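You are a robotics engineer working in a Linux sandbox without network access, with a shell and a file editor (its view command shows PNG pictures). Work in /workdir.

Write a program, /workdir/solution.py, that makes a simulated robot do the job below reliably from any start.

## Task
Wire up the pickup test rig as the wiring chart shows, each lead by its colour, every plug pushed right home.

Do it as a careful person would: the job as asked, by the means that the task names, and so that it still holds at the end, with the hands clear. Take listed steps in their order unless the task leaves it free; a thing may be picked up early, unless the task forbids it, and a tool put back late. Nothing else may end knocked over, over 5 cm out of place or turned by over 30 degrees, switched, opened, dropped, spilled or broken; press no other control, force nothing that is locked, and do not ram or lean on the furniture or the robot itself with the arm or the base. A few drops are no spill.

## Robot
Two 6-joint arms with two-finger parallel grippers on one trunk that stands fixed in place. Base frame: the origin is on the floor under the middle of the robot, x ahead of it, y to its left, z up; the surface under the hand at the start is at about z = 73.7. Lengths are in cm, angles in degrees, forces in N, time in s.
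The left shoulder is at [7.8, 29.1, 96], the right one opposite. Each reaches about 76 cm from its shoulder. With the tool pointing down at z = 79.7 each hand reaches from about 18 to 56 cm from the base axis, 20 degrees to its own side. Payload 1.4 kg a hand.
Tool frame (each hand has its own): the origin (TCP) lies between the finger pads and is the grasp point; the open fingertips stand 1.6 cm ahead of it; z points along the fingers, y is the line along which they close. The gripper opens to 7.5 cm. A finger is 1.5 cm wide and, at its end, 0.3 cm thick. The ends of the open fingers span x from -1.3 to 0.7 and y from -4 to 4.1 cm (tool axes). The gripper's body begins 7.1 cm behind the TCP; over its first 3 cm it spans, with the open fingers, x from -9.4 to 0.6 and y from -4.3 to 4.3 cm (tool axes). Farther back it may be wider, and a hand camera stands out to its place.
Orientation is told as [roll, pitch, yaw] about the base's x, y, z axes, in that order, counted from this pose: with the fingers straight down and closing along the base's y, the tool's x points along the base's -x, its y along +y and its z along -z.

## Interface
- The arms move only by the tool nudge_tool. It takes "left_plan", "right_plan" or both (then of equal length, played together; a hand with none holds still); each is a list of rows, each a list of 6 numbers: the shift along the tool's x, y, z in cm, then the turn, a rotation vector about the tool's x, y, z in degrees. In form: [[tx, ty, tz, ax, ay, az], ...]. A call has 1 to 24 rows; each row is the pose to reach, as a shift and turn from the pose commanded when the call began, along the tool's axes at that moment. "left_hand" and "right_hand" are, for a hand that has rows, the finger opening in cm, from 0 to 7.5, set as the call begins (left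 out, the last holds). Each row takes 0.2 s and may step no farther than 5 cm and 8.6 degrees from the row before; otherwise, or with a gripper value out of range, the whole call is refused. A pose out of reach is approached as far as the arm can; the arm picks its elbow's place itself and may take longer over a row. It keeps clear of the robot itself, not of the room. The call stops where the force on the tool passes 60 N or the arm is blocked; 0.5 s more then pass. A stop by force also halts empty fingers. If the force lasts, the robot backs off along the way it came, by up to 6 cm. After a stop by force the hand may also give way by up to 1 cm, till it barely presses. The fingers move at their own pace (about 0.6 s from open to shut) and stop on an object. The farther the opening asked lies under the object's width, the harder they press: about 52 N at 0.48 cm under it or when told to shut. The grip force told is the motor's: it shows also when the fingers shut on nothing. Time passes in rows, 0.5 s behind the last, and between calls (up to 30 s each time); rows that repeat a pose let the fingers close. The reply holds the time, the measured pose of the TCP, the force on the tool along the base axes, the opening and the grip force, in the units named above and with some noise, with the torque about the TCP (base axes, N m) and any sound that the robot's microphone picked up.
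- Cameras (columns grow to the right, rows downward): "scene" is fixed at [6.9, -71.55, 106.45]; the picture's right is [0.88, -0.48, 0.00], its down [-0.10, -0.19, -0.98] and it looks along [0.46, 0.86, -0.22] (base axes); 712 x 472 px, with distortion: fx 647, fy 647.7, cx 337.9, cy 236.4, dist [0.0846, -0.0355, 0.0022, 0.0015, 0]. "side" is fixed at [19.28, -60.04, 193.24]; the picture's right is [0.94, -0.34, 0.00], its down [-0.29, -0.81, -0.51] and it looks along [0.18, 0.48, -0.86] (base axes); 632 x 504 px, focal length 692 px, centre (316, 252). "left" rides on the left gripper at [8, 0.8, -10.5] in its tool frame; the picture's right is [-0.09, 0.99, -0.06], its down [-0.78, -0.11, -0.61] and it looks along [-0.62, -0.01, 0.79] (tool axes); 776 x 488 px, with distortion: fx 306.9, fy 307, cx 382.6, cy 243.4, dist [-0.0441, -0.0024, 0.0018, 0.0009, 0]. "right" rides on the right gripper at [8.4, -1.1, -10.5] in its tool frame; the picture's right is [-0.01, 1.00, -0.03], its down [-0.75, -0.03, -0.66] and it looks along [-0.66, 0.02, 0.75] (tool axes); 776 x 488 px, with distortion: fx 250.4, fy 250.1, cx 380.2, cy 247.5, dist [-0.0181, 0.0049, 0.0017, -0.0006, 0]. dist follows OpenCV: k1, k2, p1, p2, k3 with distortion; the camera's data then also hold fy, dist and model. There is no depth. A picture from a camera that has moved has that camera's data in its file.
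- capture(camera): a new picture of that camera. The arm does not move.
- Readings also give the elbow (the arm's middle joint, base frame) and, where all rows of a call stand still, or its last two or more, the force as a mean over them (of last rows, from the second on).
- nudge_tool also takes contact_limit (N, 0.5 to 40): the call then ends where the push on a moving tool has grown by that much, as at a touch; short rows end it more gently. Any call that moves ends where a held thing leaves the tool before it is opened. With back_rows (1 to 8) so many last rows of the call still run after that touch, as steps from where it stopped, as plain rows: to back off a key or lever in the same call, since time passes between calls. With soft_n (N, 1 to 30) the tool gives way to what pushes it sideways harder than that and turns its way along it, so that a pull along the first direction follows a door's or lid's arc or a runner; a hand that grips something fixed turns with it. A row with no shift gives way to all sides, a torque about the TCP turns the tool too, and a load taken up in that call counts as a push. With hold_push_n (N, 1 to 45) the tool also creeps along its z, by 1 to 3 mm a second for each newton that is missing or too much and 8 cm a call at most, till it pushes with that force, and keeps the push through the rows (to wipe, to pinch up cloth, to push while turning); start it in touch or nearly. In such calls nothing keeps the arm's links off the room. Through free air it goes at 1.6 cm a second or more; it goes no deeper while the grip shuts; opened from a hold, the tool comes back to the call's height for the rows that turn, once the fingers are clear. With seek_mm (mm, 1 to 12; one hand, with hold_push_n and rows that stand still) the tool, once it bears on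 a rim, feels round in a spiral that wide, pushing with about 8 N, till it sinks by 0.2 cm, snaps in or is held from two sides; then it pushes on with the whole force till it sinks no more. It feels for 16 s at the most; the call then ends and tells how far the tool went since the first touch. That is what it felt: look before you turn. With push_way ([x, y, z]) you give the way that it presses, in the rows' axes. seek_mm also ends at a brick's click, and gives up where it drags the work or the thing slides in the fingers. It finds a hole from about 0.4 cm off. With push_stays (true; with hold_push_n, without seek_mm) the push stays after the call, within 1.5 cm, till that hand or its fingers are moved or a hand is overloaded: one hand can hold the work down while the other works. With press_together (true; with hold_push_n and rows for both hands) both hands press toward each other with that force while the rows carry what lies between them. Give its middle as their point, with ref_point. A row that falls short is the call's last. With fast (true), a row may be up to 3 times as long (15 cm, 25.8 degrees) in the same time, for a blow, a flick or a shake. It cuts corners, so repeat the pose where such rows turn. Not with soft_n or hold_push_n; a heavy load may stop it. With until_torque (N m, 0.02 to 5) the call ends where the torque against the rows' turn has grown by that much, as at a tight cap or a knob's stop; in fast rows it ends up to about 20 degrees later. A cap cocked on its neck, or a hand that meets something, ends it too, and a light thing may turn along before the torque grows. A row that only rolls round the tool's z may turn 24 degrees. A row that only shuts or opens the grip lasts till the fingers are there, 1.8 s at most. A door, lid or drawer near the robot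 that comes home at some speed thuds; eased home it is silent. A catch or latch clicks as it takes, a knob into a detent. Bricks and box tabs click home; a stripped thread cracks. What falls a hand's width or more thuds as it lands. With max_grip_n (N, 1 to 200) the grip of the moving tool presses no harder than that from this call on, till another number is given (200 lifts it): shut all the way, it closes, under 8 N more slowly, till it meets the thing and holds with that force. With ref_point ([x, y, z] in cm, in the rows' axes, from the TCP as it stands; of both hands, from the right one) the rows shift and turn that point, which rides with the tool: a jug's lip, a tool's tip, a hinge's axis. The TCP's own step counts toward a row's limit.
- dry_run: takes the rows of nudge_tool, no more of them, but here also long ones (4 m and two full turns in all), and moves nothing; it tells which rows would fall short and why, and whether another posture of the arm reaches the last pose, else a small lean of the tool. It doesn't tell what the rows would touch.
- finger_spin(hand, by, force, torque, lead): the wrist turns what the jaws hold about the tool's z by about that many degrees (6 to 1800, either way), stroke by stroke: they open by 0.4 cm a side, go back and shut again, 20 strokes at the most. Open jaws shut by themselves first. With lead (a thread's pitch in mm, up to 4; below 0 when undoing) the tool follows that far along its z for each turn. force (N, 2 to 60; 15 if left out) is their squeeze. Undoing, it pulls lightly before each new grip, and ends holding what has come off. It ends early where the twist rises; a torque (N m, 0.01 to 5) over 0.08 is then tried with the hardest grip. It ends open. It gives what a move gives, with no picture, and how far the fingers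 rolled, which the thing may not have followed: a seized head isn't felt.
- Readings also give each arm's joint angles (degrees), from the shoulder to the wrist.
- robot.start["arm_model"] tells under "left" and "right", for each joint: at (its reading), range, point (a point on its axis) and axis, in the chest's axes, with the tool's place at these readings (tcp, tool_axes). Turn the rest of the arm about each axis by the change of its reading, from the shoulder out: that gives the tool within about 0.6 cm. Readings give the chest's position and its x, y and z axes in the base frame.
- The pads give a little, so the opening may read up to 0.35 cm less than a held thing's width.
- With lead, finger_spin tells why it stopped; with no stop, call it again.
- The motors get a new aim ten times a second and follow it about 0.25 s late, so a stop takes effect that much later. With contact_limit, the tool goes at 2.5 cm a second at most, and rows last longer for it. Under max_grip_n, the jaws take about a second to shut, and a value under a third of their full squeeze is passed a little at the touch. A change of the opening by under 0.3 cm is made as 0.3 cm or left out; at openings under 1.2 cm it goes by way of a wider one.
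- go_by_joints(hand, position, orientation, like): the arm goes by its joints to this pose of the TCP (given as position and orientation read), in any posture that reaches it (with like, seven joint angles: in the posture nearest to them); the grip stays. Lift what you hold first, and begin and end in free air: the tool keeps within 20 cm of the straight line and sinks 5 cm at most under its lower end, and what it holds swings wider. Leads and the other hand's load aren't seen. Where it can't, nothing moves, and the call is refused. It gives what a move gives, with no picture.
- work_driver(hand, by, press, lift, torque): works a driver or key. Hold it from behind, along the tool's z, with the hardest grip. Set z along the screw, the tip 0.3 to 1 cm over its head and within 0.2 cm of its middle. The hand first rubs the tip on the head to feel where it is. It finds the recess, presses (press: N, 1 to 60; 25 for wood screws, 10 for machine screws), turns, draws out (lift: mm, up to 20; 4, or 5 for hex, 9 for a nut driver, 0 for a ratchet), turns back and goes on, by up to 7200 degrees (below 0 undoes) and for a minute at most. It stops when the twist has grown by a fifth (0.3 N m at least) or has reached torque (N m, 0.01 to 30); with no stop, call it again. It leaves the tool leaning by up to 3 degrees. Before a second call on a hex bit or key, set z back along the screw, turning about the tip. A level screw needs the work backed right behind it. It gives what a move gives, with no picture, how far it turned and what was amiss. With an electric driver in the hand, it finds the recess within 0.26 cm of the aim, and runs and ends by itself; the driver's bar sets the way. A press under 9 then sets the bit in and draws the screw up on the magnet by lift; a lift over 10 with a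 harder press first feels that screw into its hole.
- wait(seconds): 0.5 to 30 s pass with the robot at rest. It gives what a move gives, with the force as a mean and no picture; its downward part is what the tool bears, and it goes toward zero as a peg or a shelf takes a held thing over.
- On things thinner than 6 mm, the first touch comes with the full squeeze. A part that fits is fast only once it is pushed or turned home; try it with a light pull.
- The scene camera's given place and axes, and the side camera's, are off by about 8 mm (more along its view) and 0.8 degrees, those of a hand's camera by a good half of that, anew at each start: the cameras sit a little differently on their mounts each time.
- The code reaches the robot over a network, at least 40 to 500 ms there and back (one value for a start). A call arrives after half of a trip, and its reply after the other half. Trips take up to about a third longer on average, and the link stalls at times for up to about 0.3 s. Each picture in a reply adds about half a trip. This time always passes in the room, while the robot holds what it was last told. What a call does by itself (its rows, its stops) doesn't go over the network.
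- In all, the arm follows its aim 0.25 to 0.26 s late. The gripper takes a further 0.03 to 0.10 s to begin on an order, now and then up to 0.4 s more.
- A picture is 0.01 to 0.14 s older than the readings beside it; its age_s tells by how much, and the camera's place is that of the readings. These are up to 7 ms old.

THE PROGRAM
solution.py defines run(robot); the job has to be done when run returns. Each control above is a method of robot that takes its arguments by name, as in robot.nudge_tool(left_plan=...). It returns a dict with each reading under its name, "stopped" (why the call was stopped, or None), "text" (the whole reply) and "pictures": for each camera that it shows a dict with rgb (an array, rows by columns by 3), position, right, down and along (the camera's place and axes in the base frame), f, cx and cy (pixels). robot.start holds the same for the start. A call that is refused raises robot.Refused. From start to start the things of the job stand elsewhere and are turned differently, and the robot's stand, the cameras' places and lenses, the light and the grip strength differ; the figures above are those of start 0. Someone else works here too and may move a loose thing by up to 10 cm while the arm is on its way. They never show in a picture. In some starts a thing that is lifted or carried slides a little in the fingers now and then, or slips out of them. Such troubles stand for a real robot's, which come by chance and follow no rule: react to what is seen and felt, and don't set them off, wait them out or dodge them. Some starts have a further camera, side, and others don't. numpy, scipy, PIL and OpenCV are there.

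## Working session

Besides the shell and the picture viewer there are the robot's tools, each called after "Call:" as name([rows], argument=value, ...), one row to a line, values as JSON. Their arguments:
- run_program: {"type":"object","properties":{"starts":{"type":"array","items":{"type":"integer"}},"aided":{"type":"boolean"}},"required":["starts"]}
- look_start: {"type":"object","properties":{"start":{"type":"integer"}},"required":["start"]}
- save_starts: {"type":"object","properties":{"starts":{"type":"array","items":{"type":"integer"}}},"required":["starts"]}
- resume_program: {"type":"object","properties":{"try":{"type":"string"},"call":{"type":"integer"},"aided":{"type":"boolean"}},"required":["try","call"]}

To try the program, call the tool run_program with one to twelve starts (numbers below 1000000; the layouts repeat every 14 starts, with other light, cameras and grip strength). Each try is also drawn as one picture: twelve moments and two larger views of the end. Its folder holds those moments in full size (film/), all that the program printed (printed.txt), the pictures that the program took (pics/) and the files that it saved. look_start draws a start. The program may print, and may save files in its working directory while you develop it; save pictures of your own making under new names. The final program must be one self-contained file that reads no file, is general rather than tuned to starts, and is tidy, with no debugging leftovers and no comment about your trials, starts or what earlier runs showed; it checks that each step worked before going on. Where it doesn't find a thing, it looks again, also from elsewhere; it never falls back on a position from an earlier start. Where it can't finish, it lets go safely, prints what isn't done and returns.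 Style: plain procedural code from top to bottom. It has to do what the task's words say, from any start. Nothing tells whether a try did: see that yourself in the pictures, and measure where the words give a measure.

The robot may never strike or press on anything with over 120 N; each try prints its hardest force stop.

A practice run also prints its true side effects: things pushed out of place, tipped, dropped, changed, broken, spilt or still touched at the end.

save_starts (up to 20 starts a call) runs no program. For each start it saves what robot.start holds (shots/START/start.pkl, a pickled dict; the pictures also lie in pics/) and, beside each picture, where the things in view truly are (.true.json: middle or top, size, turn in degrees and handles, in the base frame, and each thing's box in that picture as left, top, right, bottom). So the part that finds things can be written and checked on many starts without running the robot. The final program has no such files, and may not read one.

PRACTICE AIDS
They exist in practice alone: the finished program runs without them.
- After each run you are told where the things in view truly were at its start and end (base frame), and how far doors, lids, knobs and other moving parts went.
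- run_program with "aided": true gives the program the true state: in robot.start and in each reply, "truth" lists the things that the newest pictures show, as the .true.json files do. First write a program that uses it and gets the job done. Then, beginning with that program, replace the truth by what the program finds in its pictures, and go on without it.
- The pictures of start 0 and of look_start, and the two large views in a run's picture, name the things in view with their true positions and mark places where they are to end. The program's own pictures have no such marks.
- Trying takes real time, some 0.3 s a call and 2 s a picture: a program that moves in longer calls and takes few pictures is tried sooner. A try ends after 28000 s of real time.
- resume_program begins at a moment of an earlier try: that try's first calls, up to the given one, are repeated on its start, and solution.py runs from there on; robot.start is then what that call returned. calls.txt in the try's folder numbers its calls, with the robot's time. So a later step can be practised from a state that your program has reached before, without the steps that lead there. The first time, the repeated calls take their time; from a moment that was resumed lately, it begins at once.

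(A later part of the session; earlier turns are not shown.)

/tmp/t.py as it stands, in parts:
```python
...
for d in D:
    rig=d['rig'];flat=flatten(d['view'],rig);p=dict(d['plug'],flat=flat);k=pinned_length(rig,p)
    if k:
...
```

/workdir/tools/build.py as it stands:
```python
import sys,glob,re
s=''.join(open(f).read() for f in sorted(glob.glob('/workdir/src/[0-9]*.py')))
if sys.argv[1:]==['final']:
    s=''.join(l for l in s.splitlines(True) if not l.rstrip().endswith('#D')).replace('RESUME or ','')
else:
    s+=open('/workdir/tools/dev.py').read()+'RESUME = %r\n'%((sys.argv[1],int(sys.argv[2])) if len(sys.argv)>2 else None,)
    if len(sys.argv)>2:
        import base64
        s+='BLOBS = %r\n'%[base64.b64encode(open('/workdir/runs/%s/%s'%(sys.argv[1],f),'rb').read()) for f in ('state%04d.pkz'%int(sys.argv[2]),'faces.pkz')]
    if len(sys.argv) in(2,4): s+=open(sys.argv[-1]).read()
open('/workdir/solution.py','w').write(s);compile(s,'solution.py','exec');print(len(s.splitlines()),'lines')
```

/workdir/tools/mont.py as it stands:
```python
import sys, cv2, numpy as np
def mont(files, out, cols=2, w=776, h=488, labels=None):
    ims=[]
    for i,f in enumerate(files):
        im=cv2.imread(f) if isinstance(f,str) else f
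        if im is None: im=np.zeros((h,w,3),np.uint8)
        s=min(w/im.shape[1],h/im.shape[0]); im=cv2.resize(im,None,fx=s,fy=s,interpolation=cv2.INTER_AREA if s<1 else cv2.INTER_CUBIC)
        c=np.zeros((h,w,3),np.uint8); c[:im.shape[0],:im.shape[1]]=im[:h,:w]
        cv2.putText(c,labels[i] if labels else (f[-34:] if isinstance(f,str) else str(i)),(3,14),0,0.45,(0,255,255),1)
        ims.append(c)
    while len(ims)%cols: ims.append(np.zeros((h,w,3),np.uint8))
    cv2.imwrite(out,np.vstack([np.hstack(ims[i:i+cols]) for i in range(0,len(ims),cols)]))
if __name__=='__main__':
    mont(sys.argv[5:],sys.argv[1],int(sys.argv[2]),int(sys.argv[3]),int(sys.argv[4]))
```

```bash
cd /workdir && cat src/40_plugs.py; cat tools/dev.py; cat tools/lib.py
```

```text
# ---------------------------------------------------------------- seeing plugs

def colour_maps(rgb, backdrop, shaded=False):
    """For each lead colour and for black: how far each pixel has it, judged against the bench's colour.
    Where the hand may cast its shade, grey counts as white."""
    r, g, b = np.moveaxis(np.log((rgb + np.float32(8)) / (backdrop + np.float32(8))), -1, 0)
    maps = {
        "red": ramp(r - g, 0.2, 0.6),
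        "yellow": ramp((r + g) / 2 - b - 1.2 * np.abs(r - g), 0.1, 0.42),
        "green": ramp(g - r, 0.2, 0.6) * ramp(g - b, -0.3, -0.15),
        "blue": ramp(b - r, 0.35, 0.9) * ramp(b - g, 0.15, 0.3) * ramp(-r, 0, 0.2),
        "white": ramp(b, 0.12, 0.38) * ramp(r, -0.15, 0.0),
    }
    if shaded:
        coloured = cv2.dilate(np.maximum(maps["blue"], maps["green"]), np.ones((5, 5)))
        maps["white"] = np.maximum(maps["white"], ramp(b - r, 0.07, 0.16) * ramp(b, -0.3, -0.12) * (1 - coloured))
    dark = ramp(-np.maximum(np.maximum(r, g), b), 0.35, 0.85)
    maps = {colour: share * (1 - dark) for colour, share in maps.items()}
    return dict(maps, dark=dark)


def cover(sights, origin, axis, start, end, radius, blur):
    """Soft outline of a stretch of cylinder along sight lines; origin is told from the camera."""
    cosine = sights @ axis
    sine = np.sqrt(np.maximum(1 - cosine ** 2, 1e-6))
    aside = np.abs(sights @ np.cross(axis, origin)) / sine
    along = (cosine * (sights @ origin) - axis @ origin) / sine
    chord = np.sqrt(np.maximum(radius ** 2 - aside ** 2, 0)) * np.abs(cosine)
    inside = np.minimum(along - start * sine, end * sine - along) + chord
    return ramp(radius - aside, -blur, blur) * ramp(inside, -blur, blur)


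def draw_plug(sights, origin, axis, shape, blur):
    """What is seen of the cord's end, the boot, the barrel and the pin of a plug."""
    back = -shape["half"] - BOOT_LENGTH
    parts = [cover(sights, origin, axis, *stretch, blur) for stretch in (
        (back - 0.8, back, CORD_RADIUS), (back, -shape["half"], BOOT_RADIUS),
        (-shape["half"], shape["half"], shape["radius"]),
        (shape["half"], shape["half"] + shape["pin"], shape["pin_radius"]))]
    hidden = 0
    for index in range(4) if axis @ origin > 0 else range(3, -1, -1):
        parts[index] = parts[index] * (1 - hidden)
        hidden = hidden + parts[index]
    return parts


def bench_grid(middle, reach, height):
    steps = np.arange(-round(reach / CELL), round(reach / CELL) + 1) * CELL
    y, x = np.meshgrid(middle[1] + steps, middle[0] + steps)
    return np.stack([x, y, np.full_like(x, height)], -1)


def outside(rig, places):
    """How far places are outside the open bench between the trunk and the rig."""
    local = apply(np.linalg.inv(rig["pose"]), places)
    return np.max([TRUNK_FRONT + 4 - places[..., 0], local[..., 0] + 3,
                   local[..., 1] - rig["sockets"][0, 1] - 4, rig["sockets"][-1, 1] + 4 - local[..., 1]], 0)


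def flatten(view, rig, shaded=False):
    """Lay a picture flat on the bench and sort its colours."""
    arm, camera = view["arm"], camera_of(view)
    height = camera[2, 3] - rig["bench"]
    middle = camera[:3, 3] + camera[:3, 2] * 6
    grid = bench_grid((middle / CELL).round() * CELL, np.clip(1.4 * height, 22, 36), rig["bench"] + 0.4)
    pixels = project(arm, camera, grid)
    rgb = sample(view["rgb"], pixels)
    seen = sample(unblocked(arm, view["opening"], 1), pixels) > 0.99
    seen &= apply(np.linalg.inv(rig["pose"]), grid)[..., 0] < -0.2
    sights = unit(grid - camera[:3, 3])
    for socket in rig["plugged"]:
        origin = socket_place(rig, socket) - camera[:3, 3]
        seen &= cover(sights, origin, rig["pose"][:3, 0], -4.6, 0, 1.1, 0.1) == 0
    coarse, coarse_seen = rgb[::4, ::4], seen[::4, ::4]
    surely = coarse_seen & (outside(rig, grid[::4, ::4]) < 0)
    if surely.sum() > 300 or "bench_colour" not in arm:
        arm["bench_colour"] = np.median(coarse[surely if surely.any() else coarse_seen], 0)
    typical = arm["bench_colour"]
    ratio = np.log((coarse + 8.0) / (typical + 8))
    bare = (coarse_seen & (np.ptp(ratio, axis=2) < 0.18) & (np.abs(ratio.mean(2) + 0.15) < 0.6))[..., None]
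    spread = cv2.GaussianBlur(np.dstack([coarse * bare, bare]).astype(np.float32), (0, 0), 5)
    filled = np.where(bare, coarse, (spread[..., :3] + 0.01 * typical) / (spread[..., 3:] + 0.01))
    backdrop = cv2.resize(cv2.medianBlur(filled.astype(np.uint8), 13), seen.shape[::-1])
    return {"grid": grid, "seen": seen, "maps": colour_maps(rgb, backdrop, shaded), "eye": camera[:3, 3],
            "rgb": rgb,  #D
            "sights": sights, "focal": arm["focal"][0], "bench": rig["bench"]}


def fit_lying_plug(flat, colour, row, column):
    """The best plug of a colour, lying flat, around a cell of a flattened picture."""
    shape = PLUGS[colour]
    reach = round((shape["half"] + BOOT_LENGTH + 1.6) / CELL)
    window = np.s_[max(row - reach, 0):row + reach, max(column - reach, 0):column + reach]
    seen = flat["seen"][window]
    sights, own, dark = (field[window][seen] for field in (flat["sights"], flat["maps"][colour], flat["maps"]["dark"]))
    sight = flat["sights"][row, column]
    first = sight * (flat["bench"] + shape["radius"] - flat["eye"][2]) / sight[2]
    blur = max(0.1, 1.3 * np.linalg.norm(first) / flat["focal"])

    def errors(values, skip=1):
        cord, boot, barrel, pin = draw_plug(sights[::skip], first + [*values[:2], 0], heading(values[2]), shape, blur)
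        return np.r_[own[::skip] - barrel - 0.8 * cord, 1.2 * (dark[::skip] - 0.8 * boot - 0.2 * pin)]

    guesses = [np.r_[heading(yaw)[:2] * slide, yaw]
               for yaw in np.radians(range(360, 720, 20)) for slide in (-0.8, 0, 0.8)]
    guess = min(guesses, key=lambda guess: (errors(guess, 7) ** 2).sum())
    fits = [least_squares(errors, guess + [0, 0, flip], ftol=1e-3, max_nfev=15) for flip in (0, np.pi)]
    x, y, yaw = min(fits, key=lambda fit: fit.cost).x
    origin, axis = first + [x, y, 0], heading(yaw)
    sights, own, dark = flat["sights"][window], flat["maps"][colour][window], flat["maps"]["dark"][window]
    cord, boot, barrel, pin = draw_plug(sights, origin, axis, shape, blur)
    halo = cover(sights, origin, axis, -shape["half"] - 0.8, shape["half"] + 0.8, shape["radius"] + 0.6, blur)
    halo *= cord + boot + barrel + pin < 0.01

    flanks = barrel * (1 - cover(sights, origin, axis, -9, 9, CORD_RADIUS, blur))

    def share(field, part):
        return (field * seen * part ** 2).sum() / max((part ** 2).sum(), 1e-6)

    return {"colour": colour, "place": flat["eye"] + origin, "yaw": wrap(yaw),
            "terms": (share(own, barrel), share(own, halo), share(dark, boot), share(own, cord), share(1, halo), share(dark, pin), abs(fits[0].cost - fits[1].cost)),  #D
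            "score": share(own, flanks) - share(own, halo) / max(share(1, halo), 0.1)
            + min(share(dark, boot), 0.5) + 0.3 * share(own, cord) - 0.8}


def find_plugs(flat, colour):
    """The plugs of a colour that lie in a flattened picture, best first."""
    own = flat["maps"][colour] * flat["seen"]
    thickness = cv2.GaussianBlur(own, (0, 0), 0.3 / CELL)
    cores = cv2.GaussianBlur(ramp(thickness, 0.6, 0.9), (0, 0), 0.3 / CELL)
    cores *= cv2.dilate(flat["maps"]["dark"] * flat["seen"], np.ones((round(5.5 / CELL),) * 2)) > 0.4
    cores *= cv2.GaussianBlur(own, (0, 0), 1.2 / CELL) < 0.65
    plugs = []
    while cores.max() > 0.15 and len(plugs) < 12:
        row, column = np.unravel_index(cores.argmax(), cores.shape)
        plugs.append(fit_lying_plug(flat, colour, row, column))
        cv2.circle(cores, (column, row), round(1.2 / CELL), 0, -1)
    return distinct(plugs)


def along_plug(plug, distance):
    return plug["place"] + heading(plug["yaw"]) * distance


def same_plug(one, other):
    boot = -PLUGS[one["colour"]]["half"] - 0.5
    return one["colour"] == other["colour"] and any(
        np.linalg.norm(along_plug(one, distance) - along_plug(other, distance)) < 0.9 for distance in (0, boot))


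def distinct(plugs):
    kept = []
    for plug in sorted(plugs, key=lambda plug: -plug["score"]):
        if plug["score"] > MIN_SCORE and not any(same_plug(plug, other) for other in kept):
            kept.append(plug)
    return kept


def cells_of(flat, places):
    return ((places - flat["grid"][0, 0]) / CELL)[..., 1::-1]


def trace_cord(flat, piece):
    """Further pieces of a cord, a centimetre apart, each headed back toward its plug."""
    own, turns, pieces = flat["maps"][piece["colour"]] * flat["seen"], np.radians(np.arange(-150, 151, 3)), []
    while piece["behind"] < 26:
        rays = piece["place"] - heading(piece["yaw"] + turns)[:, None] * np.linspace(0.4, 1.8, 8)[:, None]
        scores = sample(own, cells_of(flat, rays)).mean(1) - 0.2 * np.abs(turns)
        if scores.max() < 0.15:
            break
        yaw = wrap(piece["yaw"] + turns[scores.argmax()])
        piece = dict(piece, place=piece["place"] - heading(yaw), yaw=yaw, behind=piece["behind"] + 1, flat=flat)
        pieces.append(piece)
    return pieces


def lies_under(piece, colour):
    """Whether a lead of another colour crosses over a piece of cord, or over the plug that it leaves."""
    flat, ahead = piece["flat"], piece["behind"] if piece["behind"] < 4 else 1.0
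    places = along_plug(piece, np.arange(0, ahead, CELL)[None, :, None])
    return sample(flat["maps"][colour] * flat["seen"], cells_of(flat, places)).max() > 0.6


# ---- development harness
import pickle as _pk, time as _tm, traceback as _tb
np.set_printoptions(suppress=True, linewidth=200, precision=2)
_T0 = _tm.time(); LIMIT = 7500
class _Log:
    def __init__(s, robot):
        s.r = robot; s.Refused = robot.Refused; s.start = robot.start; s.log = [('start', {}, s.strip(robot.start))]; s.last = robot.start
        s.truth = robot.start.get('truth', [])
    def __getstate__(s): return {}
    def strip(s, r):
        r = dict(r); r['pictures'] = {c: {k: (cv2.imencode('.png', v)[1] if k == 'rgb' else v) for k, v in p.items()} for c, p in r.get('pictures', {}).items() if c in ('left', 'right')}; return r
    def call(s, n, kw):
        if _tm.time() - _T0 > LIMIT: raise TimeoutError
        r = getattr(s.r, n)(**kw); s.log.append((n, kw, s.strip(r))); s.last = r
        if 'truth' in r: s.truth = r['truth']
        return r
    def nudge_tool(s, **kw): return s.call('nudge_tool', kw)
    def capture(s, **kw): return s.call('capture', kw)
    def dry_run(s, **kw): return s.call('dry_run', kw)
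    def go_by_joints(s, **kw): return s.call('go_by_joints', kw)
    def wait(s, **kw): return s.call('wait', kw)
_run = run
_print = print
_dbg = []
def print(*a, **k):
    if not _dbg: _dbg.append(open('dbg.txt', 'w'))
    _print(*a, **k, file=_dbg[0], flush=True)
    if a and str(a[0]).startswith(('Not', 'All', 'real')): _print(*a, end='; ')
def run(robot):
    global ROBOT
    ROBOT = _Log(robot); t = _tm.time()
    try: _run(ROBOT)
    except Exception: print(_tb.format_exc()); _print('CRASH', _tb.format_exc().split('\n')[-2])
    finally:
        _pk.dump(ROBOT.log, open('log.pkl', 'wb')); print('real %.0f s, cpu %.0f s, calls %d' % (_tm.time() - t, _tm.process_time(), len(ROBOT.log)))
def _true(colour, near):
    T = [t for t in ROBOT.truth if t['name'] == colour + ' jack plug']
    if not T: return ''
    t = min(T, key=lambda t: np.linalg.norm(np.array(t['centre']) - near)); return 'TRUE %s %.0f %.0f' % (t['centre'], t['yaw'] + 90, t['tilt'])
_cur = {}
def DEBUG(what, *a):
    n = len(ROBOT.log) - 1 + (RESUME[1] if RESUME else 0)
    if what == 'seen': print('  seen', a[0]['colour'], a[0]['place'], '%.0f s%.2f' % (np.degrees(a[0]['yaw']), a[0]['score']), '#%d' % n)
    if what == 'grip': print('  grip', {k: round(float(v), 2) for k, v in a[0].items() if k != 'kind'}, _true(a[1]['colour'], a[1]['place']))
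    if what == 'plan':
        s = a[0]; print(' plan', s['arm']['name'], s['plug']['place'], 'tilt', s['grip']['tilt'], 'rev', s['grip']['reversed'], '->', ('DRAG%.0f' % s['at']['behind'] if 'behind' in s['at'] else '') + ('roll%d' % s['grip']['roll'] if s['grip']['roll'] else ''), s.get('socket') or (s['spot']['place'][:2], round(np.degrees(s['spot']['yaw']))), 'cost %.0f' % s['cost'], 'cpu %.0f' % _tm.process_time())
    if what == 'held': _cur['c'] = a[0]
    if what == 'pin':
        d = np.linalg.inv(a[3]) @ a[4]; print('  pin #%d' % n, 'tip', d[:3, 3], 'pitch %.1f' % np.degrees(np.arcsin(d[2, 0])), a[2][-1].get('sure'), _true(_cur['c'], socket_place(a[0], a[1], (-5, 0, 0)))); ROBOT.log[-1][1]['pin'] = (_cur['c'], a[1], a[3], a[4])
    if what == 'gap': _cur['c'] = a[2]; print('  gap', a[1], a[3] and round(a[3], 2), np.round(a[4].get('score', 0), 2), a[4].get('agree'), '#%d' % n, _true(a[2], socket_place(a[0], a[1], (-1, 0, 0)))); ROBOT.log[-1][1]['gap'] = (a[2], a[1])
    if what == 'tip': print('   NO MATCH' if a[5] else '   tip', a[2], a[3].get('agree'), 'err', a[3]['arm']['error'], '#%d' % n, _true(_cur['c'], socket_place(a[0], a[1], (-3, 0, 0)))); ROBOT.log[-1][1]['note'] = ('tip', _cur['c'], a[4], a[1], a[2])
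    if what == 'push': print('    push %.0f reached %.2f' % a[2:4], a[4], a[5]['force'], a[5]['opening'], _true(_cur['c'], socket_place(a[0], a[1], (-2, 0, 0))))
    if what in ('step', 'end'):
        print('\n== %s' % what, a[1:], '#%d' % n, 't', [r[2]['time_s'] for r in ROBOT.log if 'time_s' in r[2]][-1], 'cpu %.0f' % _tm.process_time())
        rig = dict(a[0], bulky=None, loose=[dict(p, flat=None, cord=None) for p in a[0]['loose']])
        import gzip
        faces = rig['faces']; rig['faces'] = {k: f['arm']['name'] for k, f in faces.items()}
        if 'f' not in _cur:
            _cur['f'] = 1
            with gzip.open('faces.pkz', 'wb', 1) as f: _pk.dump({k: dict(f, arm=None) for k, f in faces.items()}, f)
        for arm in rig['arms']: arm['robot'] = None
        with gzip.open('state%04d.pkz' % n, 'wb', 1) as f: _pk.dump(rig, f)
        for arm in rig['arms']: arm['robot'] = ROBOT
    if what == 'resume':
        import gzip
        import base64
        rig, faces = [_pk.loads(gzip.decompress(base64.b64decode(b))) for b in BLOBS]
        for arm in rig['arms']: arm['robot'] = a[0]
        if rig.pop('rebuilt', 0):
            for arm in rig['arms']: take_readings(arm, a[0].start); arm['aim'] = arm['joints']
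        rig['faces'] = {k: dict(faces[k], arm=rig['arms'][nm == 'right']) for k, nm in rig['faces'].items()}
        return rig
_make_arm = make_arm
def make_arm(robot, name): return {} if RESUME else _make_arm(robot, name)
import pickle,sys,glob,cv2,numpy as np
sys.path.insert(0,'/workdir/tools')
from mont import mont
np.set_printoptions(suppress=True,linewidth=200,precision=2)
for _f in sorted(glob.glob('/workdir/src/[0-9]*.py')): exec(compile(open(_f).read(),_f,'exec'))
def dec(r):
    r=dict(r);r['pictures']={c:dict(p,rgb=cv2.imdecode(p['rgb'],1)) for c,p in r.get('pictures',{}).items()};return r
def load(run): return pickle.load(open(f'/workdir/runs/{run}/log.pkl','rb'))
def shots_of(L):
    out=[];last=L[0][2]
    for i,(n,kw,r) in enumerate(L):
        if n=='nudge_tool': last=r
        if n=='capture': out.append(dict(i=i,name=kw['camera'],rgb=dec(r)['pictures'][kw['camera']]['rgb'],reply=last,truth=r.get('truth')))
    return out
def show(ims,cols,w,h,labels=None,out='a'): mont([np.ascontiguousarray(i[...,::-1]) if i.ndim==3 else cv2.cvtColor(i,cv2.COLOR_GRAY2BGR) for i in ims],f'/workdir/view/{out}.png',cols,w,h,labels)
class Fake:
    def __init__(s,L): s.start=dec(L[0][2])
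import gzip,time,os
def DEBUG(*a): pass
def state(run,n=None):
    fs=sorted(glob.glob(f'/workdir/runs/{run}/state*.pkz'));f=[f for f in fs if n is None or int(f[-8:-4])<=n][-1]
    rig=pickle.load(gzip.open(f));faces=pickle.load(gzip.open(f'/workdir/runs/{run}/faces.pkz'))
    rig['faces']={k:dict(faces[k],arm=rig['arms'][nm=='right']) for k,nm in rig['faces'].items()};rig.setdefault('steps',[]);return rig
def view_at(rig,L,i):
    name=L[i][1]['camera'];arm=rig['arms'][name=='right'];r=next(r for n,k,r in L[i::-1] if name+'_position' in r)
    return dict(arm=arm,rgb=dec(L[i][2])['pictures'][name]['rgb'],joints=inverse(arm,read_pose(r,name)),opening=r[name+'_gripper_width'],truth=L[i][2].get('truth'))
import json
def fpics(run): return sorted((int(os.path.basename(f).split('_')[0]),f) for f in glob.glob(f'/workdir/runs/{run}/pics/*.png') if not os.path.basename(f).startswith('000'))
def fview(rig,f,opening=7.49):
    arm=rig['arms']['right' in os.path.basename(f)];j=json.load(open(f[:-3]+'json'))
    cam=frame(Rotation.from_matrix(np.array([j['right'],j['down'],j['along']]).T).as_matrix(),j['position'])
    return dict(arm=arm,rgb=cv2.imread(f)[...,::-1].copy(),joints=inverse(arm,cam@np.linalg.inv(arm['given_mount'])),opening=opening)
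```

```bash
cd /workdir && sed -n 130,292p src/50_travel.py; sed -i "s/^    rig=d\['rig'\];flat=flatten/    rig=d['rig'];rig['faces']={k:({'arm':rig['arms'][n=='right']} if isinstance(n,str) else n) for k,n in rig['faces'].items()};flat=flatten/" /tmp/t.py; OMP_NUM_THREADS=1 timeout 550 python3 /tmp/t.py
```

```text
        window[fresh] = (sum(flat["maps"].values()) > 0.5)[fresh]


def view_of(rig, arm, spot, distance=14, turn=0.0):
    """Picture of a spot on the bench from as straight above as the arm allows."""
    place = np.r_[spot[:2], rig["bench"]]
    outward = np.arctan2(*(place - arm["base"])[1::-1])
    for tilt in (-15, -25, -5, 5, 15, 25):
        pose = hand_pose(place, outward / 2 + turn, tilt, (-1.5, 0, distance))
        if reachable(rig, arm, pose, 7.5, gap=1.0) and travel(rig, arm, pose, 7.5):
            return look(arm)
    return None


def nearest_arm(rig, place):
    return min(rig["arms"], key=lambda arm: np.linalg.norm(place[:2] - arm["base"][:2]))


def scan(rig, flat, colours):
    """Bring the bench map up to date from a flattened picture, and give the plugs that lie in it."""
    note_bench(rig, flat)
    plugs = [dict(plug, flat=flat) for colour in colours for plug in find_plugs(flat, colour)]
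    for plug in plugs: DEBUG("seen", plug)  #D
    return plugs


def find_rig(rig, arm, views):
    """Look for the row of sockets from well back, and from elsewhere where it isn't seen."""
    for y, height, tilt in ((14, 16, 38), (6, 19, 36), (24, 17, 40), (10, 15, 30)):
        pose = hand_pose(np.array([32, y * arm["side"], rig["bench"] + height]), 0, tilt)
        if travel(rig, arm, pose, 7.5):
            view = look(arm)
            if find_sockets(view, rig, 10 if views else 35) >= 6:
                calibrate(rig, views + [view])
                print("rig look", arm["name"], len(view["holes"]), view["misfit"], rig["fit"][:4])  #D
                if view["misfit"] < 2:
                    views.append(view)
                    return True
    return False


def socket_view(rig, arm, pose, views):
    if not (reachable(rig, arm, pose, 1.2, gap=1.5) and travel(rig, arm, pose, 1.2)):
        return None
    view = look(arm)
    if not find_sockets(view, rig, 3):
        return None
    calibrate(rig, views + [view])
    print("  view", len(view["holes"]), round(view["misfit"], 2), end="")  #D
    if view["misfit"] > 2:
        calibrate(rig, views)
        return None
    views.append(view)
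    return view


def survey(rig, arm, views):
    """See the bench and the rig with one hand's camera, and learn that arm's errors on the way."""
    side, overviews = arm["side"], []
    for x, y in ((22, 12), (22, 38), (32, 30), (32, 12), (26, 24), (28, 44)):
        view = view_of(rig, arm, np.array([x, side * y]), 17)
        overviews += [view] if view else []
        if len(overviews) >= 4 and calibrate_mount(arm, overviews):
            break
    else:
        return False
    if not find_rig(rig, arm, views):
        return False
    middle = np.clip(apply(np.linalg.inv(rig["pose"]), arm["base"])[1] - 10 * side, -24, 20)
    for x, y, z, yaw, tilt in ((-13, 12, 8, -35, 28), (-10, 8, 3, -60, 35), (-18, 0, 2, 0, 35), (-7, 0, 3, 0, 5),
                               (-10, -8, 3, 60, 35), (-13, -12, 6, 30, 15)):
        place = apply(rig["pose"], [x, middle + y * side, z])
        socket_view(rig, arm, hand_pose(place, rig["yaw"] + np.radians(yaw * side), tilt), views)
    for socket in [socket for socket in SOCKETS if any(socket in row for row in WIRING)][::-side]:
        if socket not in rig["faces"] and (side < 0 or nearest_arm(rig, socket_place(rig, socket)) is arm):
            for *shift, tilt in ((-4, 0, 4, 45), (-5, 0, 5, 35), (-8, 2, 5, 35), (-8, -2, 5, 35)):
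                pose = hand_pose(socket_place(rig, socket, shift), rig["yaw"], tilt, TOE)
                view = socket_view(rig, arm, pose, views)
                if view and learn_face(rig, socket, view):
                    break
    plugs = [dict(plug, flat=None) for view in overviews for plug in scan(rig, flatten(view, rig), PLUGS)]
    rig["loose"] = distinct(rig["loose"] + plugs)
    return True


def follow_cord(rig, plug):
    """Pieces of a lying plug's cord, with a second look where they soon end or none of them can be reached."""
    if "cord" not in plug:
        back = PLUGS[plug["colour"]]["half"] + BOOT_LENGTH
        pieces = [dict(plug, place=along_plug(plug, -back), behind=back)]
        pieces += trace_cord(plug["flat"], pieces[0])
        if len(pieces) < 10 or max(piece["place"][0] for piece in pieces) < TRUNK_FRONT + 7:
            spot = np.maximum(along_plug(pieces[-1], -3)[:2], [TRUNK_FRONT + 10, -np.inf])
            view = view_of(rig, nearest_arm(rig, spot), spot)
            pieces += trace_cord(flatten(view, rig), pieces[-1]) if view else []
        plug["cord"] = pieces[1:]
    return plug["cord"]


def pinned_length(rig, plug):
    """How much of a lead's end is better drawn out than lifted: what lies beneath a fitted plug,
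    and what passes under a lead that hangs far from its sockets, since lifting that would link the two."""
    def distance(place, socket):
        return np.linalg.norm((place - socket_place(rig, socket, (-3, 0, 0)))[:2])

    length = 4.0 * any(distance(plug["place"], socket) < 3 for socket in rig["plugged"])
    ends = [socket_place(rig, socket) for colour, *row in WIRING if colour == plug["colour"] for socket in row]
    for colour in {colour for socket, colour in rig["plugged"].items()
                   if distance(plug["place"], socket) < 20 and min(distance(end, socket) for end in ends) > 23}:
        over = [piece["behind"] for piece in follow_cord(rig, plug)[:12] if lies_under(piece, colour)]
        length = max([length, *np.add(over, 2.5)])
    return length


def earlier_steps(rig, plug):
    """The steps that were tried on a plug where it lies now, and so did not move it."""
    return [step for step in rig["steps"] if step["colour"] == plug["colour"]
            and np.linalg.norm(step["place"] - plug["place"]) < 1]


def fallen_end(rig, flat, colour):
    """Where a cord runs off the bench's front edge, told as a list of one plug that is out of sight."""
    grid, own = flat["grid"], flat["maps"][colour] * flat["seen"]
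    brink = (np.abs(grid[..., 0] - TRUNK_FRONT - 3.5) < 0.3) & (outside(rig, grid) < 12)
    for place in grid[brink & (flat["sights"][..., 2] < -0.7) & (own > 0.6)][::5]:
        for yaw in np.radians([180, 135, -135]):
            end = {"colour": colour, "place": place, "yaw": yaw, "behind": 0, "flat": flat, "score": 0}
            inward = [piece for piece in trace_cord(flat, end) if outside(rig, piece["place"]) < -1]
            end["place"] = along_plug(end, PLUGS[colour]["half"] + BOOT_LENGTH)
            if len(inward) > 4 and len(earlier_steps(rig, end)) < 3:
                return [end]
    return []


def search(rig, colour, count, turn):
    """Look for the loose plugs of a colour, first where they were last seen, then all over the bench."""
    last = [plug["place"] for plug in rig["loose"] if plug["colour"] == colour][:count]
    hint = last[0] if last else socket_place(rig, "C", (-15, 0, 0))
    sweep = [apply(rig["pose"], [x, y, 0]) for x in (-9, -25) for y in range(-48, 50, 16)]
    spots = last + sorted(sweep, key=lambda spot: np.linalg.norm(spot - hint))
    found, doubts, fallen = [], [], []
    while spots and len(found) < count:
        spot = spots.pop(0)
        view = view_of(rig, nearest_arm(rig, spot), np.maximum(spot[:2], [TRUNK_FRONT + 2.5, -np.inf]), turn=turn)
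        if view is None:
            continue
        flat = flatten(view, rig)
        fallen = fallen or fallen_end(rig, flat, colour)
        for plug in scan(rig, flat, [colour]):
            if len(earlier_steps(rig, plug)) > (7 if plug["score"] > 0.5 else 1):
                continue
            if plug["score"] > 0.5 and np.linalg.norm((plug["place"] - flat["eye"])[:2]) < 18:
                found = distinct(found + [plug])
            elif not any(np.linalg.norm(plug["place"] - other["place"]) < 1.5 for other in found):
                if not any(np.linalg.norm(plug["place"] - other["place"]) < 3 for other in doubts):
                    spots.insert(0, plug["place"])
                doubts.append(plug)
        if found and len(spots) <= len(sweep):
            break
    likely, possible = ([plug for plug in distinct(doubts) if plug["score"] > least] for least in (0.5, 0.25))
    found = (found or likely or fallen or possible)[:count]
    rig["loose"] = found + [plug for plug in rig["loose"] if plug["colour"] != colour]
    return found
029_start104 833 yellow [42.  1.] 4.0 ['drag', 'left', 0] 65 4.4 [37.  2.] -> [32. 15.] [35. 12.]
029_start104 805 yellow [42.  1.] 4.0 ['drag', 'left', 0] 64 4.4 [37.  2.] -> [32. 15.] [35. 12.]
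029_start103 640 yellow [ 43. -26.] 6.9 ['drag', 'right', 0] 82 10.4 [ 35. -28.] -> [ 31. -11.] [ 38. -18.]
029_start103 640 yellow [52.  1.] 4.0 ['drag', 'left', 0] 71 10.4 [43. -2.] -> [29.  3.] [40.  3.]
029_start103 597 yellow [ 42. -27.] 6.9 ['drag', 'right', 0] 74 8.4 [ 39. -34.] -> [32. -8.] [ 36. -15.]
025_start20 635 yellow [33. -0.] 14.9 ['drag', 'left', 0] 83 18.4 [ 33. -15.] -> [40. 25.] [35.  8.]
025_start20 659 yellow [33. -1.] 14.9 ['drag', 'left', 0] 85 18.4 [ 33. -15.] -> [40. 25.] [35.  8.]
026_start28 1025 yellow [ 43. -10.] 8.9 ['drag', 'left', 0] 89 10.4 [ 47. -19.] -> [25.  4.] [32. -3.]
026_start34 738 yellow [34. -3.] 14.9 ['drag', 'left', 1] 82 18.4 [ 33. -21.] -> [24. 25.] [29.  8.]
027_start47 570 yellow [ 44. -25.] 11.9 ['drag', 'right', 0] 79 12.4 [ 37. -35.] -> [30. -6.] [ 36. -16.]
027_start47 586 yellow [ 43. -24.] 12.9 ['drag', 'right', 0] 81 14.4 [ 37. -37.] -> [29. -4.] [ 36. -16.]
6
```

View /workdir/view/a.png

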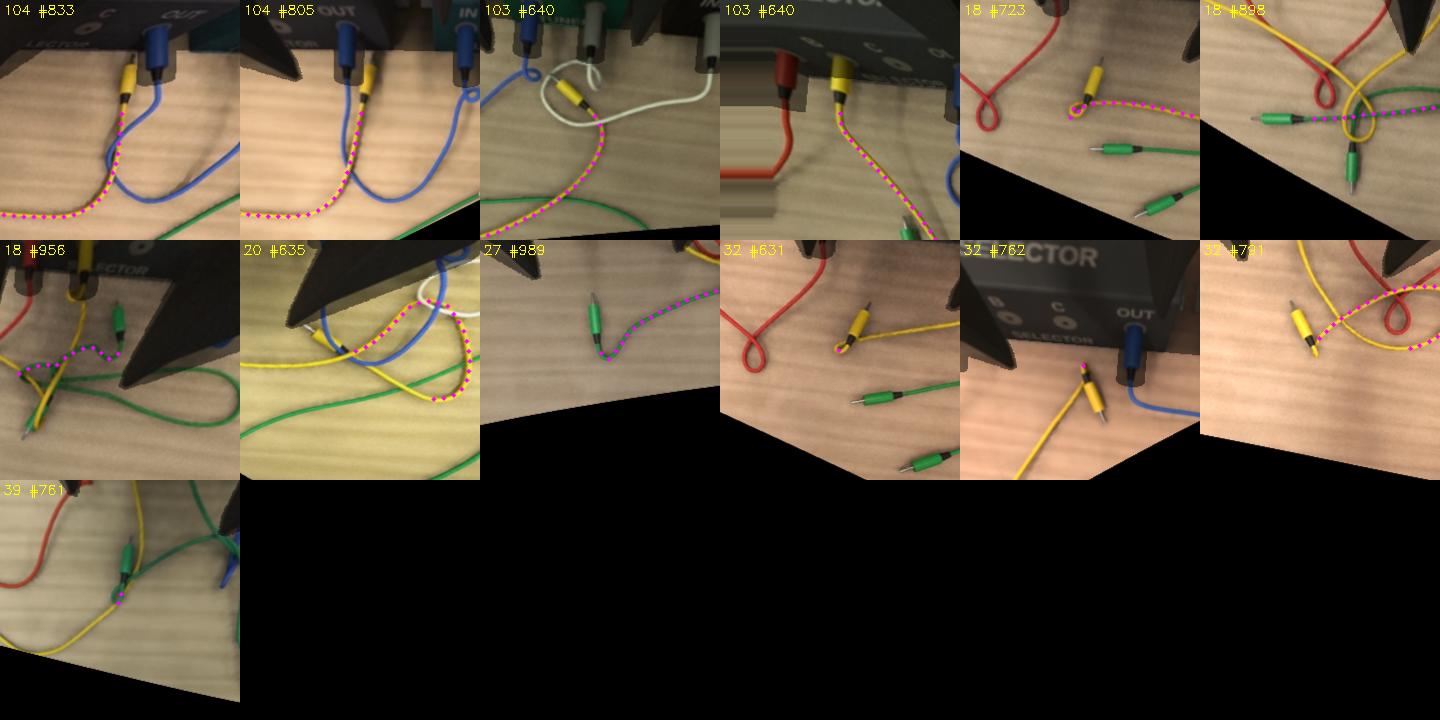

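```bash
cd /workdir && python3 tools/build.py 029_start103 590 && ls -la solution.py
```

```text
1754 lines
-rw-r--r-- 1 agent agent 11254633 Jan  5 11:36 solution.py
```

Call:
resume_program(try="runs/029_start103", call=590, aided=true)

```text
start 103: the program ran to its end; ended at 5185 s after 3054 calls; force stops 0; side effects: none; picture: runs/032_start103/film.png
truly, at the start (base frame, cm): red lead middle [36.9, 32.7, 75.4]; red jack plug middle [25.9, 34.2, 75.5], turned 79.0 degrees; red jack plug middle [29.1, 35.6, 75.4], turned 86.0 degrees; yellow lead middle [33.9, -34.7, 75.2]; yellow jack plug middle [40.3, -22.2, 75.4], turned -39.0 degrees; yellow jack plug middle [43.4, -24.7, 75.4], turned -36.0 degrees; green lead middle [29.0, -20.9, 75.1]; green jack plug middle [29.3, -2.9, 75.4], turned -2.0 degrees; green jack plug middle [36.5, -5.9, 75.4], turned -73.0 degrees; blue lead middle [37.2, 22.5, 75.5]; blue jack plug middle [24.4, 21.8, 75.6], turned 91.0 degrees; blue jack plug middle [27.6, 27.2, 75.6], turned 74.0 degrees; white lead middle [42.2, 5.5, 75.4]; white jack plug middle [29.8, 6.0, 75.6], turned 69.0 degrees; white jack plug middle [34.3, 15.7, 75.6], turned 51.0 degrees
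truly, at the end (base frame, cm): red lead middle [46.4, 7.3, 76.8]; red jack plug middle [51.4, 1.8, 79.0], turned -95.0 degrees; red jack plug middle [52.5, 13.8, 79.1], turned -95.0 degrees; yellow lead middle [40.3, 9.5, 76.1]; yellow jack plug middle [51.0, -2.8, 79.0], turned -90.0 degrees; yellow jack plug middle [53.1, 19.8, 79.1], turned -96.0 degrees; green lead middle [37.0, 7.1, 76.0]; green jack plug middle [53.6, 25.8, 79.1], turned -94.0 degrees; green jack plug middle [50.5, -7.5, 79.1], turned -93.0 degrees; blue lead middle [43.1, -15.8, 76.9]; blue jack plug middle [49.6, -23.4, 79.1], turned 85.0 degrees; blue jack plug middle [50.6, -13.4, 79.1], turned -95.0 degrees; white lead middle [43.7, -29.9, 76.8]; white jack plug middle [48.3, -39.0, 79.1], turned 85.0 degrees; white jack plug middle [49.2, -28.8, 79.1], turned -95.0 degrees; cream pickup box middle [37.0, 50.7, 76.7], turned -125.0 degrees
Not done: yellow plug in B; real 3997 s, cpu 272 s, calls 3055;
```

```bash
cd /workdir; grep -E "^==|plan|NOTE|gap|hold|width|lost|carried" runs/032_start103/dbg.txt | cut -c1-170 | head -120
```

```text
== step ('yellow', 0) #590 t 827.4 cpu 1
NOTE pinned 7
NOTE pinned 7
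NOTE pinned 7
 plan right [ 43.28 -26.35  75.29] tilt 0 rev 0 -> DRAG8 (array([ 32.06, -12.06]), -45) cost 75 cpu 3
  width 0.15
  carried 0.15 [ 0.4  0.2 -0.6]
== step ('yellow', 1) #625 t 879.2 cpu 3
 plan left [ 37.33 -19.13  75.29] tilt 35 rev 0 ->  MIDDLE cost 9 cpu 4
  width 0.99
  gap MIDDLE 0.26 [1.53 0.98] (33, 42) #676 TRUE [52.7, 19.8, 79.1] -5 90
  hold (57, 55, 44)
  gap MIDDLE -0.06 [1.58 0.97] (33, 42) #690 TRUE [53.1, 19.8, 79.1] -6 91
== step ('yellow', 2) #690 t 975.8 cpu 6
NOTE pinned 4
NOTE pinned 4
NOTE pinned 4
 plan left [52.36  0.74 75.29] tilt 0 rev 0 -> DRAG8 (array([33.73,  8.7 ]), -30) cost 70 cpu 12
  width 0.0
== step ('yellow', 3) #771 t 1092.8 cpu 12
 plan right [52.56  0.79 75.29] tilt 15 rev 0 -> DRAG6 (array([35.46,  7.7 ]), -30) cost 89 cpu 19
  width 0.49
  carried 0.42 [0.8 0.8 0.2]
== step ('yellow', 4) #870 t 1228.7 cpu 19
 plan right [48.48 -6.94 75.29] tilt 25 rev 1 ->  (array([32. ,  1.5]), 135) cost 48 cpu 26
  lost at hover
== step ('yellow', 5) #945 t 1341.5 cpu 26
 plan left [48.49 -6.96 75.29] tilt 25 rev 1 ->  (array([29.,  6.]), 120) cost 66 cpu 34
  lost at hover
== step ('yellow', 6) #1029 t 1462.1 cpu 35
  no plan
 plan right [52.15 -0.23 75.29] tilt 15 rev 0 -> DRAG8 (array([35.23, 11.7 ]), -30) cost 98 cpu 47
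  width 0.0
== step ('yellow', 7) #1181 t 1679.4 cpu 47
  no plan
 plan left [52.5  -0.78 75.29] tilt 15 rev 0 -> DRAG8 (array([35.23, 11.7 ]), -30) cost 98 cpu 59
  width 0.0
== step ('yellow', 8) #1325 t 1877.4 cpu 59
  no plan
  no plan
== step ('green', 0) #1458 t 2063.1 cpu 70
 plan right [36.22 -5.82 75.29] tilt 35 rev 0 ->  C cost 3 cpu 70
  width 0.99
  gap C -0.02 [1.57 0.9 ] (21, 30) #1501 TRUE [50.5, -7.5, 79.0] 3 91
== step ('green', 1) #1501 t 2127.1 cpu 72
 plan left [29.01 -2.93 75.29] tilt 0 rev 1 ->  (array([41., 27.]), 75) cost 18 cpu 73
  width 0.99
  carried 0.99 [-0.1  0.7  0.4]
== step ('green', 2) #1534 t 2174.9 cpu 74
 plan left [41.29 27.14 75.29] tilt 35 rev 0 ->  BRIDGE cost 3 cpu 75
  width 0.99
  gap BRIDGE 0.26 [1.55 0.87] (32, 40) #1581 TRUE [53.3, 25.8, 79.0] -2 91
  hold (57, 55, 44)
  gap BRIDGE -0.1 [1.56 0.86] (33, 40) #1595 TRUE [53.6, 25.8, 79.0] -3 91
== step ('check', 0) #1595 t 2264.1 cpu 76
  gap INPUT -0.1 [1.61 0.92] (27, 39) #1601 TRUE [48.3, -39.0, 79.1] 175 91
  gap tuner OUT -0.14 [1.53 0.89] (23, 36) #1604 TRUE [49.2, -28.8, 79.1] -5 90
  gap IN -0.02 [1.57 0.93] (22, 31) #1607 TRUE [49.6, -23.4, 79.1] 175 90
  gap selector OUT -0.1 [1.57 0.94] (26, 39) #1610 TRUE [50.6, -13.4, 79.1] -5 90
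  gap C -0.06 [1.59 0.89] (22, 30) #1613 TRUE [50.5, -7.5, 79.1] -3 90
  gap A None [0.12 0.  ] (20, 32) #1618 TRUE [52.5, 13.8, 79.1] -5 90
  gap A None [0.15 0.  ] (20, 32) #1621 TRUE [52.5, 13.8, 79.1] -5 90
  gap NECK -0.14 [1.59 0.88] (30, 43) #1624 TRUE [52.5, 13.8, 79.1] -5 90
  gap MIDDLE -0.02 [1.57 0.98] (31, 42) #1627 TRUE [53.1, 19.8, 79.0] -7 91
  gap BRIDGE -0.1 [1.56 0.86] (32, 40) #1630 TRUE [53.6, 25.8, 79.0] -3 91
== step ('red', 0) #1630 t 2303.6 cpu 79
 plan left [40.81  4.12 75.29] tilt 35 rev 0 ->  A cost 3 cpu 80
  lost at hover
== step ('red', 1) #1637 t 2312.7 cpu 80
 plan left [40.6   4.14 75.29] tilt 0 rev 0 ->  (array([38., -3.]), -60) cost 24 cpu 80
  width 0.99
  carried 0.95 [ 0.7 -0.8  0.4]
== step ('red', 2) #1658 t 2341.8 cpu 81
 plan left [38.49 -1.76 75.29] tilt 35 rev 0 ->  A cost 4 cpu 81
  lost at hover
== step ('red', 3) #1668 t 2362.2 cpu 81
 plan left [38.44 -1.92 75.29] tilt 35 rev 0 ->  A cost 34 cpu 82
  lost at hover
== step ('red', 4) #1678 t 2382.4 cpu 83
 plan left [38.34 -1.8  75.29] tilt 0 rev 0 ->  (array([44.,  6.]), 45) cost 34 cpu 83
  width 0.99
  carried 0.95 [-0.3  0.4  0.2]
== step ('red', 5) #1708 t 2428.8 cpu 84
 plan left [44.82  3.85 75.29] tilt 35 rev 0 ->  A cost 2 cpu 84
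  lost at hover
== step ('red', 6) #1715 t 2438.4 cpu 84
 plan left [44.94  4.11 75.29] tilt 35 rev 0 ->  A cost 32 cpu 85
  lost at hover
== step ('red', 7) #1722 t 2449.0 cpu 85
 plan left [44.89  4.07 75.29] tilt 0 rev 0 ->  (array([39.5, 25.5]), 45) cost 48 cpu 86
  width 0.99
  carried 0.95 [-0.6 -0.2  0.2]
== step ('red', 8) #1745 t 2482.7 cpu 86
 plan left [38.32 24.54 75.29] tilt 35 rev 0 ->  A cost 5 cpu 87
  width 0.95
  gap A -0.1 [1.52 0.91] (20, 32) #1787 TRUE [51.5, 1.9, 79.0] -7 91
== step ('yellow', 0) #1787 t 2541.1 cpu 88
NOTE pinned 4
NOTE pinned 4
NOTE pinned 4
 plan left [52.32  0.72 75.29] tilt 0 rev 0 -> DRAG8 (array([33.73,  8.7 ]), -30) cost 74 cpu 95
  width 0.0
== step ('yellow', 1) #1865 t 2654.3 cpu 96
NOTE pinned 4
NOTE pinned 4
NOTE pinned 4
 plan right [52.37  0.76 75.29] tilt 0 rev 0 -> DRAG8 (array([34.39,  5.17]), -15) cost 86 cpu 104
 plan right [52.37  0.76 75.29] tilt 0 rev 0 -> DRAG10 (array([32.45,  5.69]), -15) cost 88 cpu 104
  width 0.27
NOTE held back [11.1 -2.7 -4.4] [-3.45  1.14  0.32 -6.09  7.63 -0.62]
NOTE held back [ 17.7  -3.4 -19.4] [ -5.17   6.67   1.27 -11.96   9.04  -0.04]
NOTE held back [15.3 -6.5 -5.8] [-5.56  1.87 -0.34 -6.94 11.89 -0.61]
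  carried 0.23 [ 0.1 -4.6 -2.1]
== step ('yellow', 2) #1973 t 2810.5 cpu 104
NOTE pinned 4
NOTE pinned 4
NOTE pinned 4
  no plan
 plan left [52.1  -0.39 75.29] tilt 0 rev 0 -> DRAG8 (array([31.1, -3. ]), 0) cost 81 cpu 119
  width 0.0
```

View /workdir/runs/032_start103/film.png

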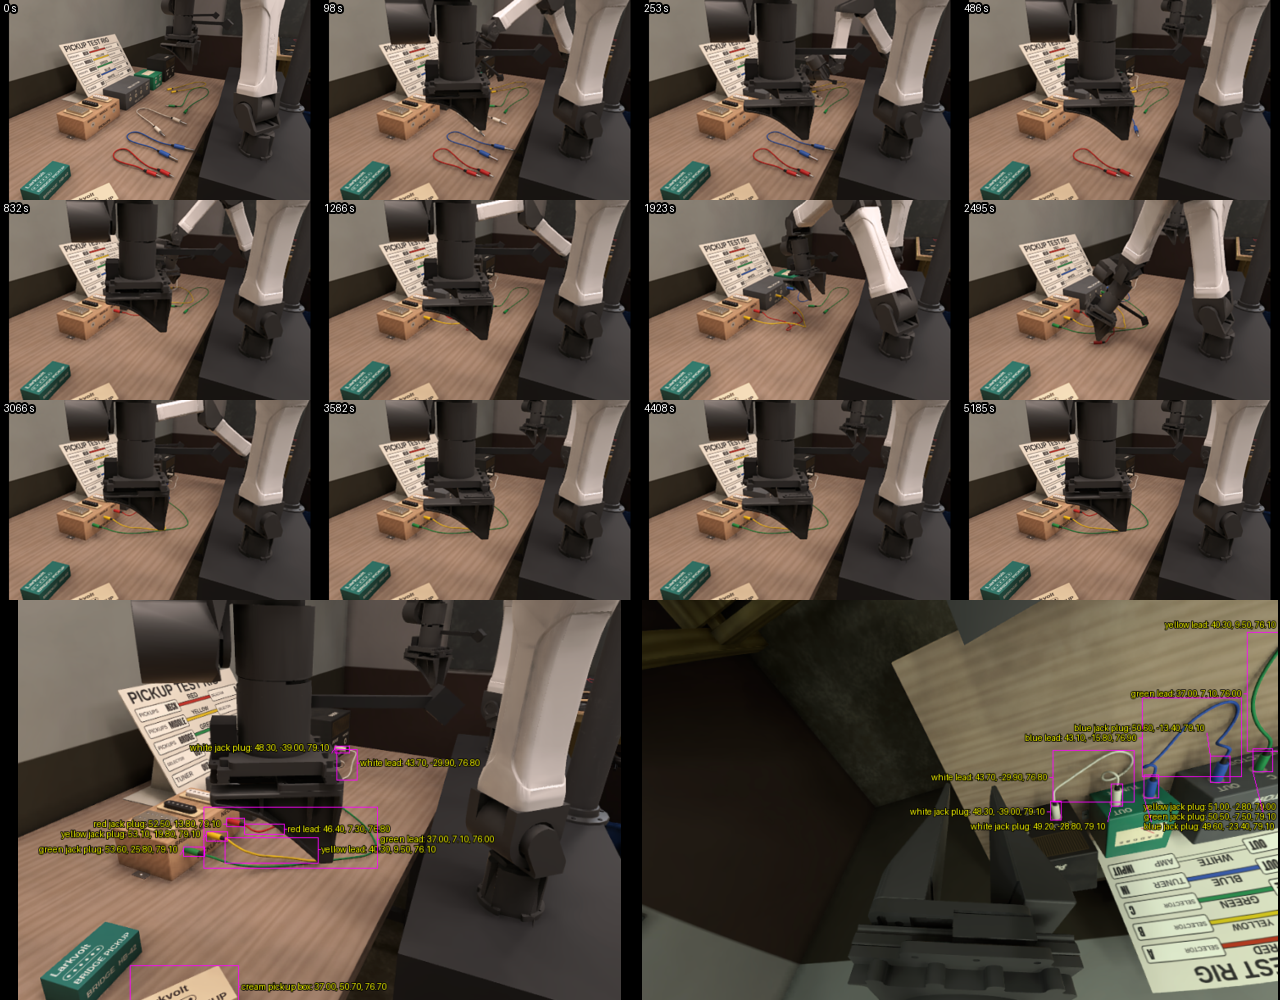

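```bash
cd /workdir && cat tools/pics.py; grep -n -A14 "== step ('red', 0) #1630" runs/032_start103/dbg.txt | cut -c1-200; grep -n -A12 "== step ('red', 5) #1708" runs/032_start103/dbg.txt | cut -c1-200; OMP_NUM_THREADS=1 python3 tools/pics.py 032_start103 $((1637-590)) $((1668-590)) $((1678-590)) $((1715-590))
```

```text
exec(open('/workdir/tools/lib.py').read())
ims=[];lab=[]
for a in sys.argv[1:]:
    if '_' in a: L=load(a);run=a;continue
    i=next(i for i in range(int(a),len(L)) if L[i][0]=='capture');ims.append(list(dec(L[i][2])['pictures'].values())[0]['rgb'][::-1,::-1]);lab.append(f'{run} #{i}')
show(ims,2 if len(ims)<5 else 3,*((776,488) if len(ims)<5 else (560,352)),lab)
224:== step ('red', 0) #1630 t 2303.6 cpu 79
225-  seen red [40.81  4.12 75.29] -55 s0.76 #1633
226-  room 0.00
227- plan left [40.81  4.12 75.29] tilt 35 rev 0 ->  A cost 3 cpu 80
228-  lost at hover
229-
230-== step ('red', 1) #1637 t 2312.7 cpu 80
231-  seen red [40.6   4.14 75.29] -56 s0.73 #1640
232-  room 0.00
233- plan left [40.6   4.14 75.29] tilt 0 rev 0 ->  (array([38., -3.]), -60) cost 24 cpu 80
234-  seen red [40.83  3.67 75.29] -48 s0.67 #1644
235-  grip {'tilt': 0.0, 'reversed': 0.0, 'roll': 0.0, 'radius': 0.55, 'aside': 0.0, 'along': 0.0, 'opening': 2.5, 'crowding': 0.0} TRUE [40.4, 4.4, 76.1] -55 63
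236-    down 0.1 [-0.04  0.02  0.23] [0.  0.4 3.1]
237-    down 0.6 [-0.06 -0.    0.18] [-0.7  1.2  3.9]
238-  width 0.99
266:== step ('red', 5) #1708 t 2428.8 cpu 84
267-  seen red [44.82  3.85 75.29] 62 s0.86 #1711
268-  room 0.00
269- plan left [44.82  3.85 75.29] tilt 35 rev 0 ->  A cost 2 cpu 84
270-  lost at hover
271-
272-== step ('red', 6) #1715 t 2438.4 cpu 84
273-  seen red [44.94  4.11 75.29] 60 s0.82 #1718
274-  room 0.00
275- plan left [44.94  4.11 75.29] tilt 35 rev 0 ->  A cost 32 cpu 85
276-  lost at hover
277-
278-== step ('red', 7) #1722 t 2449.0 cpu 85
```

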